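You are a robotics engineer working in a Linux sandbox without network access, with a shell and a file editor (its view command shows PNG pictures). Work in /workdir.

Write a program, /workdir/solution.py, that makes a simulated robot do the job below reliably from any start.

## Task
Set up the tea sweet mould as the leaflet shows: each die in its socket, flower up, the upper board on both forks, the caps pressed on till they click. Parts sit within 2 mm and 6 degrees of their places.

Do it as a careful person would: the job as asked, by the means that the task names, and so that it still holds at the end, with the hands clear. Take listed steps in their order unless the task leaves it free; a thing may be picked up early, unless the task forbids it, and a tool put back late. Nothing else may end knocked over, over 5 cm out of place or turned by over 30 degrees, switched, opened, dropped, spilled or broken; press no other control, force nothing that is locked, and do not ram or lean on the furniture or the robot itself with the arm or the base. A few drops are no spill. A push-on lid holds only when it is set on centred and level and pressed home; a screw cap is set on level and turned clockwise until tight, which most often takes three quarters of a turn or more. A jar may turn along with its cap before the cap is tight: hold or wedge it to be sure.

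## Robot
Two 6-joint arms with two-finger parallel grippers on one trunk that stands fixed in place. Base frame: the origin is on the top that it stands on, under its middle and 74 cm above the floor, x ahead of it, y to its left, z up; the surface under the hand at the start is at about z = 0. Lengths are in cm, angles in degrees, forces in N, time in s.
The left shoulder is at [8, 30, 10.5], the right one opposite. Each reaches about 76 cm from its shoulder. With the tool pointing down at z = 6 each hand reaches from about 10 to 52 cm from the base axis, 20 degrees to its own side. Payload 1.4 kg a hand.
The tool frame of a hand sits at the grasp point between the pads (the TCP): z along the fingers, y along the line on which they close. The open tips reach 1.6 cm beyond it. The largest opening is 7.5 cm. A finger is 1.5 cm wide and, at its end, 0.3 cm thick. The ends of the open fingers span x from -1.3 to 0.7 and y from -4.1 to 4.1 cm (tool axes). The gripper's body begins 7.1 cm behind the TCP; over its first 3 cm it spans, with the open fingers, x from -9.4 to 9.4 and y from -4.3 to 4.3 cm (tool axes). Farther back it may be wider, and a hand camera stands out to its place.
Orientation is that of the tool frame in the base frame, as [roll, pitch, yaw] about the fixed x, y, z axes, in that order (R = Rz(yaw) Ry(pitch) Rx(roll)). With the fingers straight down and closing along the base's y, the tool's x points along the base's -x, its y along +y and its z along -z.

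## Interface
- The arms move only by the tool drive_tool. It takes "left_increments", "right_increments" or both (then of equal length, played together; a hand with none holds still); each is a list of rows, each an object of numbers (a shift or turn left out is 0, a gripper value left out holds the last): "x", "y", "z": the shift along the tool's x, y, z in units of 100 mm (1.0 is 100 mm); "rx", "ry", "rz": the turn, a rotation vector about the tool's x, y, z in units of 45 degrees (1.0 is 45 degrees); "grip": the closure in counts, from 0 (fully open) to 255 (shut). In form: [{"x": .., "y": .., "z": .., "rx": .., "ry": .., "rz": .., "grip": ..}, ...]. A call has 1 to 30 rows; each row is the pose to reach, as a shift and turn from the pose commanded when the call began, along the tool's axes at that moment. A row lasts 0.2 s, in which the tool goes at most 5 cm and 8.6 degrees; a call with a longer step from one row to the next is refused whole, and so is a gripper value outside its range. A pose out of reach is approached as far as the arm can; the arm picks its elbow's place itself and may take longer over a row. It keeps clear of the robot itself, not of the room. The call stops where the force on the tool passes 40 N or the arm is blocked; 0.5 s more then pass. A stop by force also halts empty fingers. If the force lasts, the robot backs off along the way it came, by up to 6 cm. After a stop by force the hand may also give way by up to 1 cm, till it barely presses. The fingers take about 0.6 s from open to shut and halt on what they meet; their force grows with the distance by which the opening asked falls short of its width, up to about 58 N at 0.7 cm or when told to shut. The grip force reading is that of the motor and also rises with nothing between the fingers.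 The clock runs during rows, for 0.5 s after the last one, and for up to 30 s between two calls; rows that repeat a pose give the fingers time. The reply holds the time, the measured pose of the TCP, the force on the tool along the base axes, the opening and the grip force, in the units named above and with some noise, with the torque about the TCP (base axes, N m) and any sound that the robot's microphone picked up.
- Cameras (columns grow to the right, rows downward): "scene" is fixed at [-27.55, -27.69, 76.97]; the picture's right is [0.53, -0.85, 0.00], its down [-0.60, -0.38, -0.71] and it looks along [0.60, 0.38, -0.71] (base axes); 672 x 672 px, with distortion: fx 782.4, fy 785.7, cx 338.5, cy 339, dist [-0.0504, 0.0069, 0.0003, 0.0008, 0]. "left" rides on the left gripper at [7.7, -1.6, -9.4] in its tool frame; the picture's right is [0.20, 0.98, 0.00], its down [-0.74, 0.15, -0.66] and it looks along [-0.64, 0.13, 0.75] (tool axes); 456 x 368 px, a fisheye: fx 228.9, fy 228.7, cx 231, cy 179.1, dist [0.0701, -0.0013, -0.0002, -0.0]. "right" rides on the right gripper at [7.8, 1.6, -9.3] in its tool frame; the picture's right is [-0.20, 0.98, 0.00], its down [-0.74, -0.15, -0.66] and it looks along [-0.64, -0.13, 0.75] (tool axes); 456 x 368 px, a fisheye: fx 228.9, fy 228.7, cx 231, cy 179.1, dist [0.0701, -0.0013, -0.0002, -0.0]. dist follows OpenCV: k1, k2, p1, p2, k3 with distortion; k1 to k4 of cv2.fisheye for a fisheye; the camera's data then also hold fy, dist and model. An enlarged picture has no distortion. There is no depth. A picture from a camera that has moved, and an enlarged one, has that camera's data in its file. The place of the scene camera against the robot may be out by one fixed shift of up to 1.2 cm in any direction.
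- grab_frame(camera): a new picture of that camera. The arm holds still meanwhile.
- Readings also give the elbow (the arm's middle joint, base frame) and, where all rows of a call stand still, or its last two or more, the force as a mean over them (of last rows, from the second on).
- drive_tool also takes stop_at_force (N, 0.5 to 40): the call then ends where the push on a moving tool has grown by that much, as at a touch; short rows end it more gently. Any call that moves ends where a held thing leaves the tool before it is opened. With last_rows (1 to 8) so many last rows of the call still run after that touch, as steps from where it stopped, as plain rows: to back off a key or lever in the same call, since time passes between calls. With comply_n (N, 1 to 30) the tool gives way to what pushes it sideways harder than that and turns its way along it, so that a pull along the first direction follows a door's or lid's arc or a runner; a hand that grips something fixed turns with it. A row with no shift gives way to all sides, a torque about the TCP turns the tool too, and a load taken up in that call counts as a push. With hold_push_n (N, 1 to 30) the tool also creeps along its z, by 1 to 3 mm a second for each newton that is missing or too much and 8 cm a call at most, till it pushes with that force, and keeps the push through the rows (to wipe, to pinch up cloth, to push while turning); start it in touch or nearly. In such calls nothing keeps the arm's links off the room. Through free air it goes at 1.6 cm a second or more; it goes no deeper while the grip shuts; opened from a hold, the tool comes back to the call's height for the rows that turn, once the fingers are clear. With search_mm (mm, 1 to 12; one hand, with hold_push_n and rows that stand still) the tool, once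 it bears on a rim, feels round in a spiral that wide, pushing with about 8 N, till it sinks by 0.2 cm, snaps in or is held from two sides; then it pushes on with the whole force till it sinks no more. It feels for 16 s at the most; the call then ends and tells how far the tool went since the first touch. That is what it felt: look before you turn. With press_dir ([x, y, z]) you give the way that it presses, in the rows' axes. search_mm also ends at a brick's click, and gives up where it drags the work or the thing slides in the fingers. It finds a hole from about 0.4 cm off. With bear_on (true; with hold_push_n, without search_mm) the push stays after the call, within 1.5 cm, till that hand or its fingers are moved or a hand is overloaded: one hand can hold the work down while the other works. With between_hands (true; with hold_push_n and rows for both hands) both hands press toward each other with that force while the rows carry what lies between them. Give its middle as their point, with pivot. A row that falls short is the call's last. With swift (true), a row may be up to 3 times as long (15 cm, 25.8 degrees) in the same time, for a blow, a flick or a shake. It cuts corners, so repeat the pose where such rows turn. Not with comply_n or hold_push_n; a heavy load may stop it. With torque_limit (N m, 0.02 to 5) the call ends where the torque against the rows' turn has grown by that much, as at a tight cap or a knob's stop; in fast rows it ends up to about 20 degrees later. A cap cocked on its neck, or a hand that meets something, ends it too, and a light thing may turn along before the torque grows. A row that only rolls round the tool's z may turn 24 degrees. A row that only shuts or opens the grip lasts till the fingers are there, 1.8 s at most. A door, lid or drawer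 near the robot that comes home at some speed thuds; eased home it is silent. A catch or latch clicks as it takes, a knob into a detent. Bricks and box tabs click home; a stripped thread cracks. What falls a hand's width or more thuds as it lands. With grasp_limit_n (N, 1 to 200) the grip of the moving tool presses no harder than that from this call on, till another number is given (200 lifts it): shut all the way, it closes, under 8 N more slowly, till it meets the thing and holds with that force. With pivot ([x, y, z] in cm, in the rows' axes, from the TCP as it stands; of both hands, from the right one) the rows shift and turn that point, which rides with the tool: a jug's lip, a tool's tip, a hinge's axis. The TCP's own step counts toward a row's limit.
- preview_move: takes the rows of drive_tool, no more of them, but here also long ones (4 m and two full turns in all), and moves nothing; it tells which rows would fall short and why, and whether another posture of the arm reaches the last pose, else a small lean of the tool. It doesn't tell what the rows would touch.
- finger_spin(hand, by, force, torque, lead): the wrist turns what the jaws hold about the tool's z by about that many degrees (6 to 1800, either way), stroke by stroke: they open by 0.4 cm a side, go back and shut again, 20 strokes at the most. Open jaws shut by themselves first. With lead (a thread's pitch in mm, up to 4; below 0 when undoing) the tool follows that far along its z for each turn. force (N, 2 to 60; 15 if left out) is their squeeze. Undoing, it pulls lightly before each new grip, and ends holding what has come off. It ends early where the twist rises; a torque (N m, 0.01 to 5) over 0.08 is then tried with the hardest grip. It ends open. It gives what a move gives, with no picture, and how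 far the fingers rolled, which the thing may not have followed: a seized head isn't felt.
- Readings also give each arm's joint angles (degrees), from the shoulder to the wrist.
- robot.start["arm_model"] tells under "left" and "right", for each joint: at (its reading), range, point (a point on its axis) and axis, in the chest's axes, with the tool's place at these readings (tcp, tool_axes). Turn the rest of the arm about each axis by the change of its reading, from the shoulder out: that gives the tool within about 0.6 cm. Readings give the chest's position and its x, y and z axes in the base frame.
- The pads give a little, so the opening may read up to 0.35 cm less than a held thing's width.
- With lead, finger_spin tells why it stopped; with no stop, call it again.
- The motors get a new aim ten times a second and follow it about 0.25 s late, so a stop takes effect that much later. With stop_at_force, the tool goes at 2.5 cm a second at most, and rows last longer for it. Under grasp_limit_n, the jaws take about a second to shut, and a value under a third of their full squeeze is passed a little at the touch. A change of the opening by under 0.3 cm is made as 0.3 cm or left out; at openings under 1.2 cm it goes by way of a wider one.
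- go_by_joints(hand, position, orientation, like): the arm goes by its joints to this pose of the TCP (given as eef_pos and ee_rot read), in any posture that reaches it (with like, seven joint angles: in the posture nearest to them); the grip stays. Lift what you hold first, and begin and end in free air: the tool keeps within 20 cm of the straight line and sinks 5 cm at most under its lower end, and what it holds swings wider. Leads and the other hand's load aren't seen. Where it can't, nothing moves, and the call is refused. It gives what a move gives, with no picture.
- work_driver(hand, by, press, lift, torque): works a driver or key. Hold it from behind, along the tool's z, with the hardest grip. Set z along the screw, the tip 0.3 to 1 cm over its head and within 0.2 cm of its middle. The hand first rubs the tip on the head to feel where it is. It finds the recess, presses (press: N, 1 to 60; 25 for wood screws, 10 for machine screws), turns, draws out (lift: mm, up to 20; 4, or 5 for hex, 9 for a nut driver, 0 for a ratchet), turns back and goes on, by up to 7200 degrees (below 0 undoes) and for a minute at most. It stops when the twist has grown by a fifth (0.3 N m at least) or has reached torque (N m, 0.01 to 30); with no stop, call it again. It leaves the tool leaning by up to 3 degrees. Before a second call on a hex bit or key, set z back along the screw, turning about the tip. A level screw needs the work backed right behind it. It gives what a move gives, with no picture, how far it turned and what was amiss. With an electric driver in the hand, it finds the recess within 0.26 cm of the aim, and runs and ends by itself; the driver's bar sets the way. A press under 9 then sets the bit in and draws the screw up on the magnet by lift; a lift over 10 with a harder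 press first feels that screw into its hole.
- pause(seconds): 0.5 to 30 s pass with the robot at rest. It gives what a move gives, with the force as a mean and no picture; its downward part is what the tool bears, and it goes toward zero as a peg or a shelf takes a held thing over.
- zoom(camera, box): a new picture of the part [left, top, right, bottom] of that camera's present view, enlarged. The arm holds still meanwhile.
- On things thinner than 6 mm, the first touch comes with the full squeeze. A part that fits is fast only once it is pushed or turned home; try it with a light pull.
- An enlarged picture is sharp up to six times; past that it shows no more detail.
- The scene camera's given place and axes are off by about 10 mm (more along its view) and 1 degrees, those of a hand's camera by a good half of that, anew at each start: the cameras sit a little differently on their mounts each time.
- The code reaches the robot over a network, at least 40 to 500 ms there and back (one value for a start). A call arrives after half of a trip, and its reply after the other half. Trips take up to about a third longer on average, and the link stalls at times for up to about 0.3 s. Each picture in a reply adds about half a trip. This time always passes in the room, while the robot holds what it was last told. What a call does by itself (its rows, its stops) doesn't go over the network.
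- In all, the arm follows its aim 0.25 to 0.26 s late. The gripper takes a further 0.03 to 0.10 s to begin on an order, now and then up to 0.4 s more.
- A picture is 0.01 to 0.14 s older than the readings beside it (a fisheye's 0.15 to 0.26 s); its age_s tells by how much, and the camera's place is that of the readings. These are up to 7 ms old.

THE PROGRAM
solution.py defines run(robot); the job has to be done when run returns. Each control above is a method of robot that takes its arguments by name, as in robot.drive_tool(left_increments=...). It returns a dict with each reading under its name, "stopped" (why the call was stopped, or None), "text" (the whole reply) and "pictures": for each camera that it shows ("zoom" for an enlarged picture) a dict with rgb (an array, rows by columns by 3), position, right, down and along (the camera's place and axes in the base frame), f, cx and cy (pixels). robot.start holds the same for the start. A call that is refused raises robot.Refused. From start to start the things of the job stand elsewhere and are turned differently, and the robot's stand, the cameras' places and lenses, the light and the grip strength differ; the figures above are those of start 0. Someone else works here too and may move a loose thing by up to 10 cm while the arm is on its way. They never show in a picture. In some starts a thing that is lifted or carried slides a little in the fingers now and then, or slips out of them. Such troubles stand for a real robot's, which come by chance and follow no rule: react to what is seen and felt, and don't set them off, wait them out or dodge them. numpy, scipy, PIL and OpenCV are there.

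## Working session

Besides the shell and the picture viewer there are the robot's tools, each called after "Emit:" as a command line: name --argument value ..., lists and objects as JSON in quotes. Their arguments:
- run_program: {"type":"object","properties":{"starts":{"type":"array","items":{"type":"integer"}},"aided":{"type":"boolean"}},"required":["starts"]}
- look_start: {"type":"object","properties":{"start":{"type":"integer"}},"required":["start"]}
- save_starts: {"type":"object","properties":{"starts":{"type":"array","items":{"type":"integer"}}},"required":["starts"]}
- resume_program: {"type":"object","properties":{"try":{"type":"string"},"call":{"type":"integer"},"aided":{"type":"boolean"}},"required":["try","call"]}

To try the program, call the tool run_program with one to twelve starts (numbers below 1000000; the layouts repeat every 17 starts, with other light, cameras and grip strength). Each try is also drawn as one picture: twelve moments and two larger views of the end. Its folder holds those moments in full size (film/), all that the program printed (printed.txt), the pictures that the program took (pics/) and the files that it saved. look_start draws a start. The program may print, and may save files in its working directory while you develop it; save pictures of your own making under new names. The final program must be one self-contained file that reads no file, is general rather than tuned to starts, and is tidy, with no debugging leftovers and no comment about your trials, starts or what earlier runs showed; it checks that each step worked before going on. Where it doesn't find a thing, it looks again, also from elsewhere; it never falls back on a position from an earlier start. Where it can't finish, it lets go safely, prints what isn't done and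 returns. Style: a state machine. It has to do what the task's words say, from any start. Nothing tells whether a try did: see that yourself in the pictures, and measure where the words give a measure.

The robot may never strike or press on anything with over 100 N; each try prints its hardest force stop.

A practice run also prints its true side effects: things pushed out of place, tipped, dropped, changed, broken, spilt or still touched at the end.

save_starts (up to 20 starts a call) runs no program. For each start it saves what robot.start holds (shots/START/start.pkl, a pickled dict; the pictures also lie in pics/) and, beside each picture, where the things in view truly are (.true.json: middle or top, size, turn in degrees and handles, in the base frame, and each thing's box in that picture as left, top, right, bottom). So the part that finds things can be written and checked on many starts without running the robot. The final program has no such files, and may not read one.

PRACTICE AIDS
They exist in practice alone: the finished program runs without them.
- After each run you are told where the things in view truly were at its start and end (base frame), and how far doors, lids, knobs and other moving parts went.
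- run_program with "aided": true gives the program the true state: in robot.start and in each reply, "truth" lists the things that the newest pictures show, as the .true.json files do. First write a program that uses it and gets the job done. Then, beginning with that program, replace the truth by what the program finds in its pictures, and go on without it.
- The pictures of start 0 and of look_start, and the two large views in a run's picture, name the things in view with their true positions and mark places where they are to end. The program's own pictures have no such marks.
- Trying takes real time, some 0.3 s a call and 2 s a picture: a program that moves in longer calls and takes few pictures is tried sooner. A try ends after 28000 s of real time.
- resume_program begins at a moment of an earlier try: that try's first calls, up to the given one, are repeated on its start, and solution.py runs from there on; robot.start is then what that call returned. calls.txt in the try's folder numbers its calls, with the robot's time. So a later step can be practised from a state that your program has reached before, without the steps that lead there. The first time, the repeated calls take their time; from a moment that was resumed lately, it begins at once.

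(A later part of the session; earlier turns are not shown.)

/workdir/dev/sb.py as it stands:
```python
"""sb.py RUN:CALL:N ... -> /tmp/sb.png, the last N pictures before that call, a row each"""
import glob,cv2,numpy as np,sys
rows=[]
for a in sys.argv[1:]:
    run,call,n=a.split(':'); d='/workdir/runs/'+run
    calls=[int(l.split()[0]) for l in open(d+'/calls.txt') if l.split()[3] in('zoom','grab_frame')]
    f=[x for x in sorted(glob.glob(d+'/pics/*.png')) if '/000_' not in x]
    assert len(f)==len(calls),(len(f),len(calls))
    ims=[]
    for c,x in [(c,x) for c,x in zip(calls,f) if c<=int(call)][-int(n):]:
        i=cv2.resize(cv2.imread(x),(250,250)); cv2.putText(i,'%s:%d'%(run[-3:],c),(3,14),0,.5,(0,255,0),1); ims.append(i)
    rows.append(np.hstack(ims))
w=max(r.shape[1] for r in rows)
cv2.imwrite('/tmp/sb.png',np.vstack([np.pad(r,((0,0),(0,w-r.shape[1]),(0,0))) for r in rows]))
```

```bash
cd /workdir; python - <<'EOF'
import numpy as np
D={148:"40.1,22.5,-82;38.7,32.1,143;39.4,27.3,98;40.1,22.5,-82;40.8,17.8,38;41.5,13.1,98;40.1,22.5,-82;38.0,36.7,0;42.2,8.4,0;42.3,6.8,-82;37.8,38.2,98",
149:"40.6,8.8,-94;41.3,18.4,40;41.0,13.6,175;40.6,8.8,-95;40.2,4.0,-95;39.8,-0.8,85;40.6,8.8,-94;39.5,-5.4,0;41.7,23.1,0;39.4,-7.0,-94;41.8,24.6,86",
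150:"37,-22,-52;31,-14.5,-119;34,-18.3,38;37,-22,-52;40,-25.8,-112;43,-29.5,128;37,-22,-52;28.1,-10.8,0;45.9,-33.2,0;46.9,-34.4,-53;27.1,-9.6,129",
151:"48.7,-12.3,-47;42.1,-5.2,-114;45.4,-8.8,43;48.6,-12.3,133;51.9,-15.7,-107;55.3,-19.2,133;48.7,-12.2,-47;58.4,-22.7,0;38.9,-1.8,0;59.5,-23.8,-48;37.8,-0.7,133",
152:"37.9,-1.3,-78;35.9,8.1,-10;36.9,3.4,-168;37.9,-1.2,-78;38.9,-5.9,102;39.9,-10.6,102;37.9,-1.3,-78;34.9,12.7,0;41,-15.2,0;34.6,14.2,101;41.2,-16.8,-78",
153:"36.5,7.1,-102;38.4,16.5,-169;37.5,11.8,78;36.5,7.1,78;35.5,2.4,-102;34.6,-2.3,78;36.5,7.2,-102;33.6,-6.9,0;39.3,21.1,0;39.7,22.7,78;33.3,-8.4,-102",
154:"39.9,-19.7,126;45.6,-27.4,171;42.8,-23.6,-54;39.9,-19.7,-54;37.1,-15.8,-174;34.2,-11.9,126;39.9,-19.6,126;48.3,-31.2,0;31.5,-8.1,0;30.5,-6.8,126;49.3,-32.5,-54",
155:"34.6,-15.1,-94;35.4,-5.5,40;34.9,-10.3,86;34.6,-15.1,-95;34.2,-19.9,-94;33.9,-24.7,86;34.6,-15.1,-94;35.7,-0.9,0;33.5,-29.4,0;33.4,-30.9,-94",
156:"39.3,-3.4,-87;38.8,6.1,161;39.1,1.3,-177;39.3,-3.4,93;39.6,-8.2,-147;39.9,-13.1,93;39.3,-3.5,-87;40.1,-17.7,0;38.5,10.8,0;38.5,12.4,93;40.2,-19.3,-87",
157:"36.4,0.8,-100;38.1,10.3,170;37.2,5.6,79;36.4,0.9,-100;35.6,-3.9,-40;34.7,-8.6,-100;36.4,0.8,-100;34,-13.3,0;38.9,14.9,0;39.2,16.4,80;33.6,-14.8,-100",
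158:"39.3,5.1,-84;38.3,14.6,-106;38.8,9.9,-84;39.3,5.1,-84;39.8,0.3,-144;40.4,-4.4,-84;39.3,5.1,-84;40.9,-9.1,0;37.8,19.3,0;37.6,20.9,97;41,-10.6,-84",
159:"40.7,15,-118;45.3,23.4,-4;42.9,19.2,151;40.7,15,62;38.4,10.8,-178;36.1,6.5,62;40.7,15,-118;47.5,27.6,0;33.9,2.4,0;33.2,1,-118"}
for s,t in D.items():
    A=np.array([list(map(float,p.split(','))) for p in t.split(';')]); z=A[:,0]+1j*A[:,1]; n=len(z)
    u=((z-z[0])*np.exp(-1j*np.radians(A[0,2]))).real
    x=np.array([0,9.6,4.8,0,4.8,9.6,0,14.3,14.3,15.87,15.87])[:n]*np.sign(u)
    e=min(abs(z-z[0]-x*np.exp(1j*np.radians(A[0,2]+d))).max() for d in np.linspace(-.5,.5,21))
    P=np.array([180,22.5,90,180,60,180,180,1e-6,1e-6,180,180])[:n]
    print(s,'%.1f mm %.1f deg'%(10*e,abs((A[:,2]-A[0,2]+P/2)%P-P/2).max()),end='; ')
EOF
echo; for d in runs/032_*; do echo ${d:14} pauses: $(grep pause $d/calls.txt | cut -d' ' -f1) printed: $(cat $d/printed.txt); done; python dev/sb.py 032_start155:493:4 032_start159:491:4; cmp solution.py runs/032_start159/solution.py && echo same
```

```text
148 1.0 mm 0.0 deg; 149 0.6 mm 1.0 deg; 150 0.6 mm 1.0 deg; 151 1.3 mm 1.0 deg; 152 1.0 mm 1.0 deg; 153 1.0 mm 0.5 deg; 154 1.0 mm 0.0 deg; 155 0.7 mm 1.0 deg; 156 1.3 mm 0.5 deg; 157 1.0 mm 1.0 deg; 158 0.8 mm 1.0 deg; 159 0.8 mm 1.5 deg; 
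148 pauses: printed:
149 pauses: printed:
150 pauses: printed:
151 pauses: printed:
152 pauses: printed:
153 pauses: printed:
154 pauses: printed:
155 pauses: printed:
156 pauses: printed:
157 pauses: 58 printed:
158 pauses: printed:
159 pauses: printed:
same
```

View /tmp/sb.png

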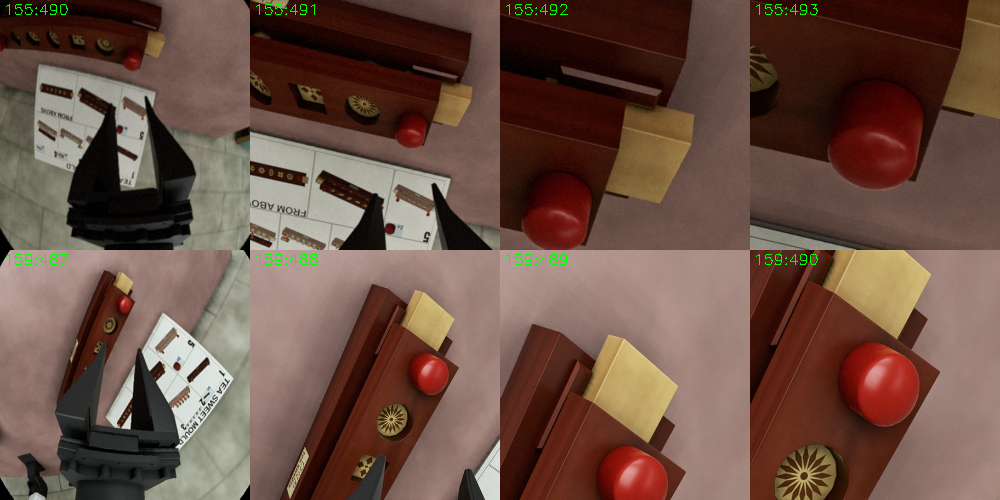

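```bash
cd /workdir && md5sum solution.py old/solution_032.py && wc -l solution.py && ls runs | tail -15 && python dev/sb.py 032_start157:58:5; ls -la /tmp/sb.png
```

```text
2dabf72a2650a9fd1caa7fede6372d90  solution.py
2dabf72a2650a9fd1caa7fede6372d90  old/solution_032.py
2200 solution.py
031_start133
031_start134
031_start135
032_start148
032_start149
032_start150
032_start151
032_start152
032_start153
032_start154
032_start155
032_start156
032_start157
032_start158
032_start159
-rw-r--r-- 1 agent agent 400781 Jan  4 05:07 /tmp/sb.png
```

```bash
cd /workdir && d=$(ls -d runs/*032*157* runs/032*/*157* 2>/dev/null | head -1); echo $d; ls $d; sed -n 35,75p $d/calls.txt | cut -c1-220
```

```text
runs/032_start157
calls.txt
film
film.png
pics
printed.txt
solution.py
35 66.0 s zoom
36 68.8 s drive_tool
37 68.9 s grab_frame
38 69.4 s zoom
39 69.7 s zoom
40 69.9 s zoom
41 70.1 s zoom
42 76.9 s drive_tool
43 79.1 s drive_tool
44 84.2 s drive_tool
45 84.3 s grab_frame
46 84.9 s zoom
47 85.1 s zoom
48 87.7 s drive_tool
49 87.8 s grab_frame
50 88.1 s zoom
51 90.4 s drive_tool
52 93.4 s drive_tool
53 93.5 s grab_frame
54 93.7 s zoom
55 94.1 s zoom
56 94.3 s zoom
57 95.4 s zoom
58 97.5 s pause
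59 98.8 s drive_tool
60 100.0 s drive_tool
61 106.9 s drive_tool
62 108.0 s drive_tool
63 111.9 s drive_tool
64 112.0 s grab_frame
65 112.1 s zoom
66 113.7 s drive_tool
67 113.8 s grab_frame
68 113.9 s zoom
69 116.0 s drive_tool
70 116.1 s grab_frame
71 117.4 s drive_tool
72 118.6 s drive_tool
73 120.4 s drive_tool
74 122.8 s drive_tool
75 122.9 s grab_frame
```

View /tmp/sb.png

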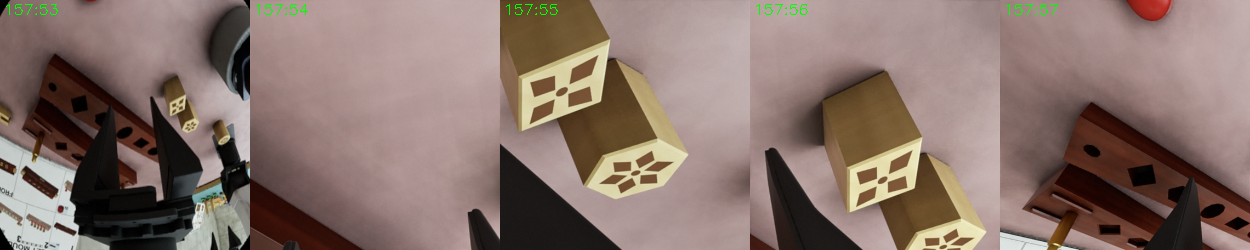

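View /workdir/runs/032_start157/film.png

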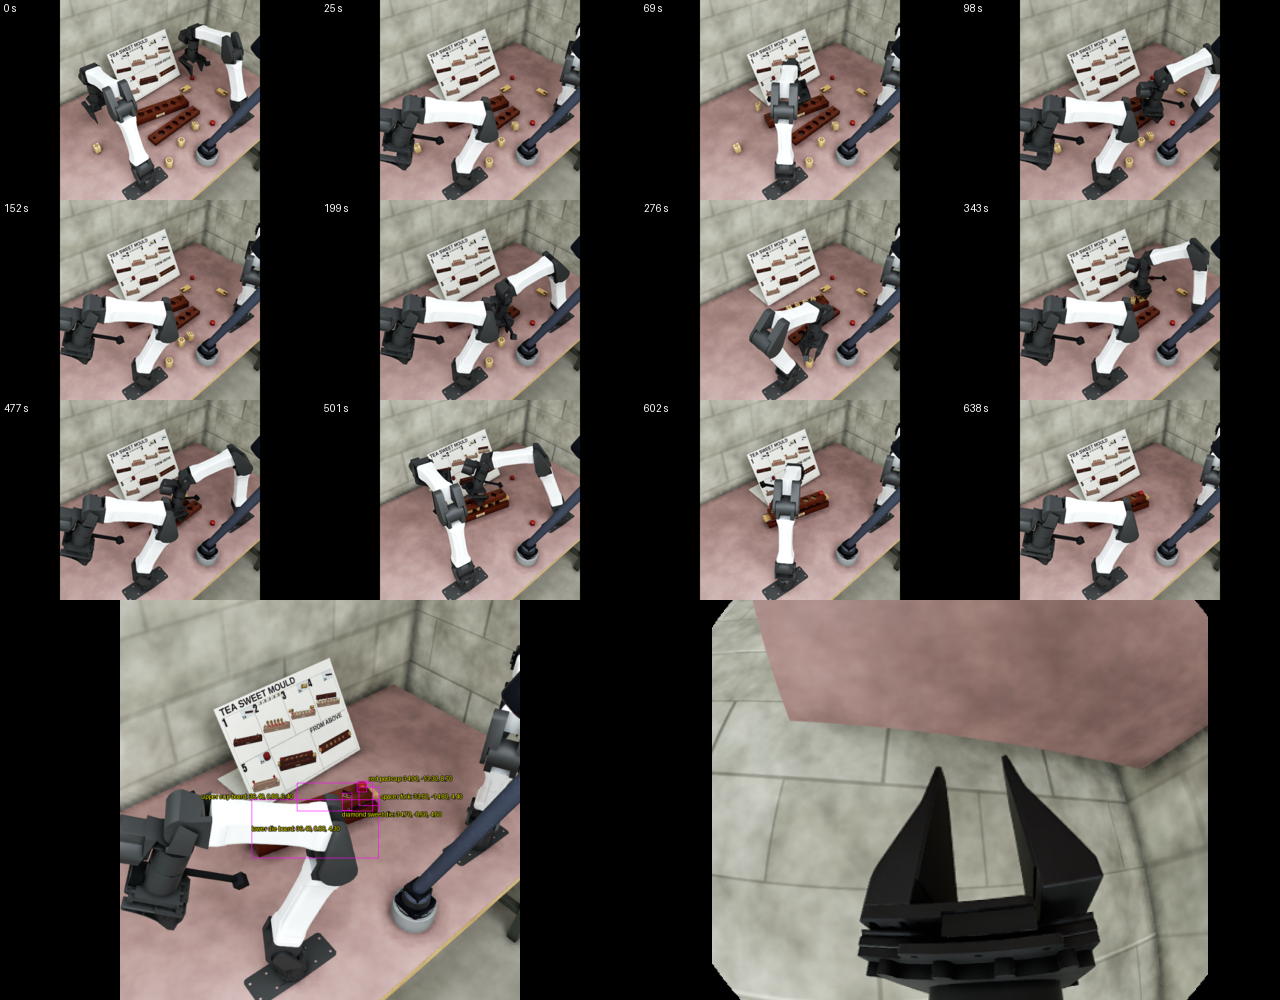

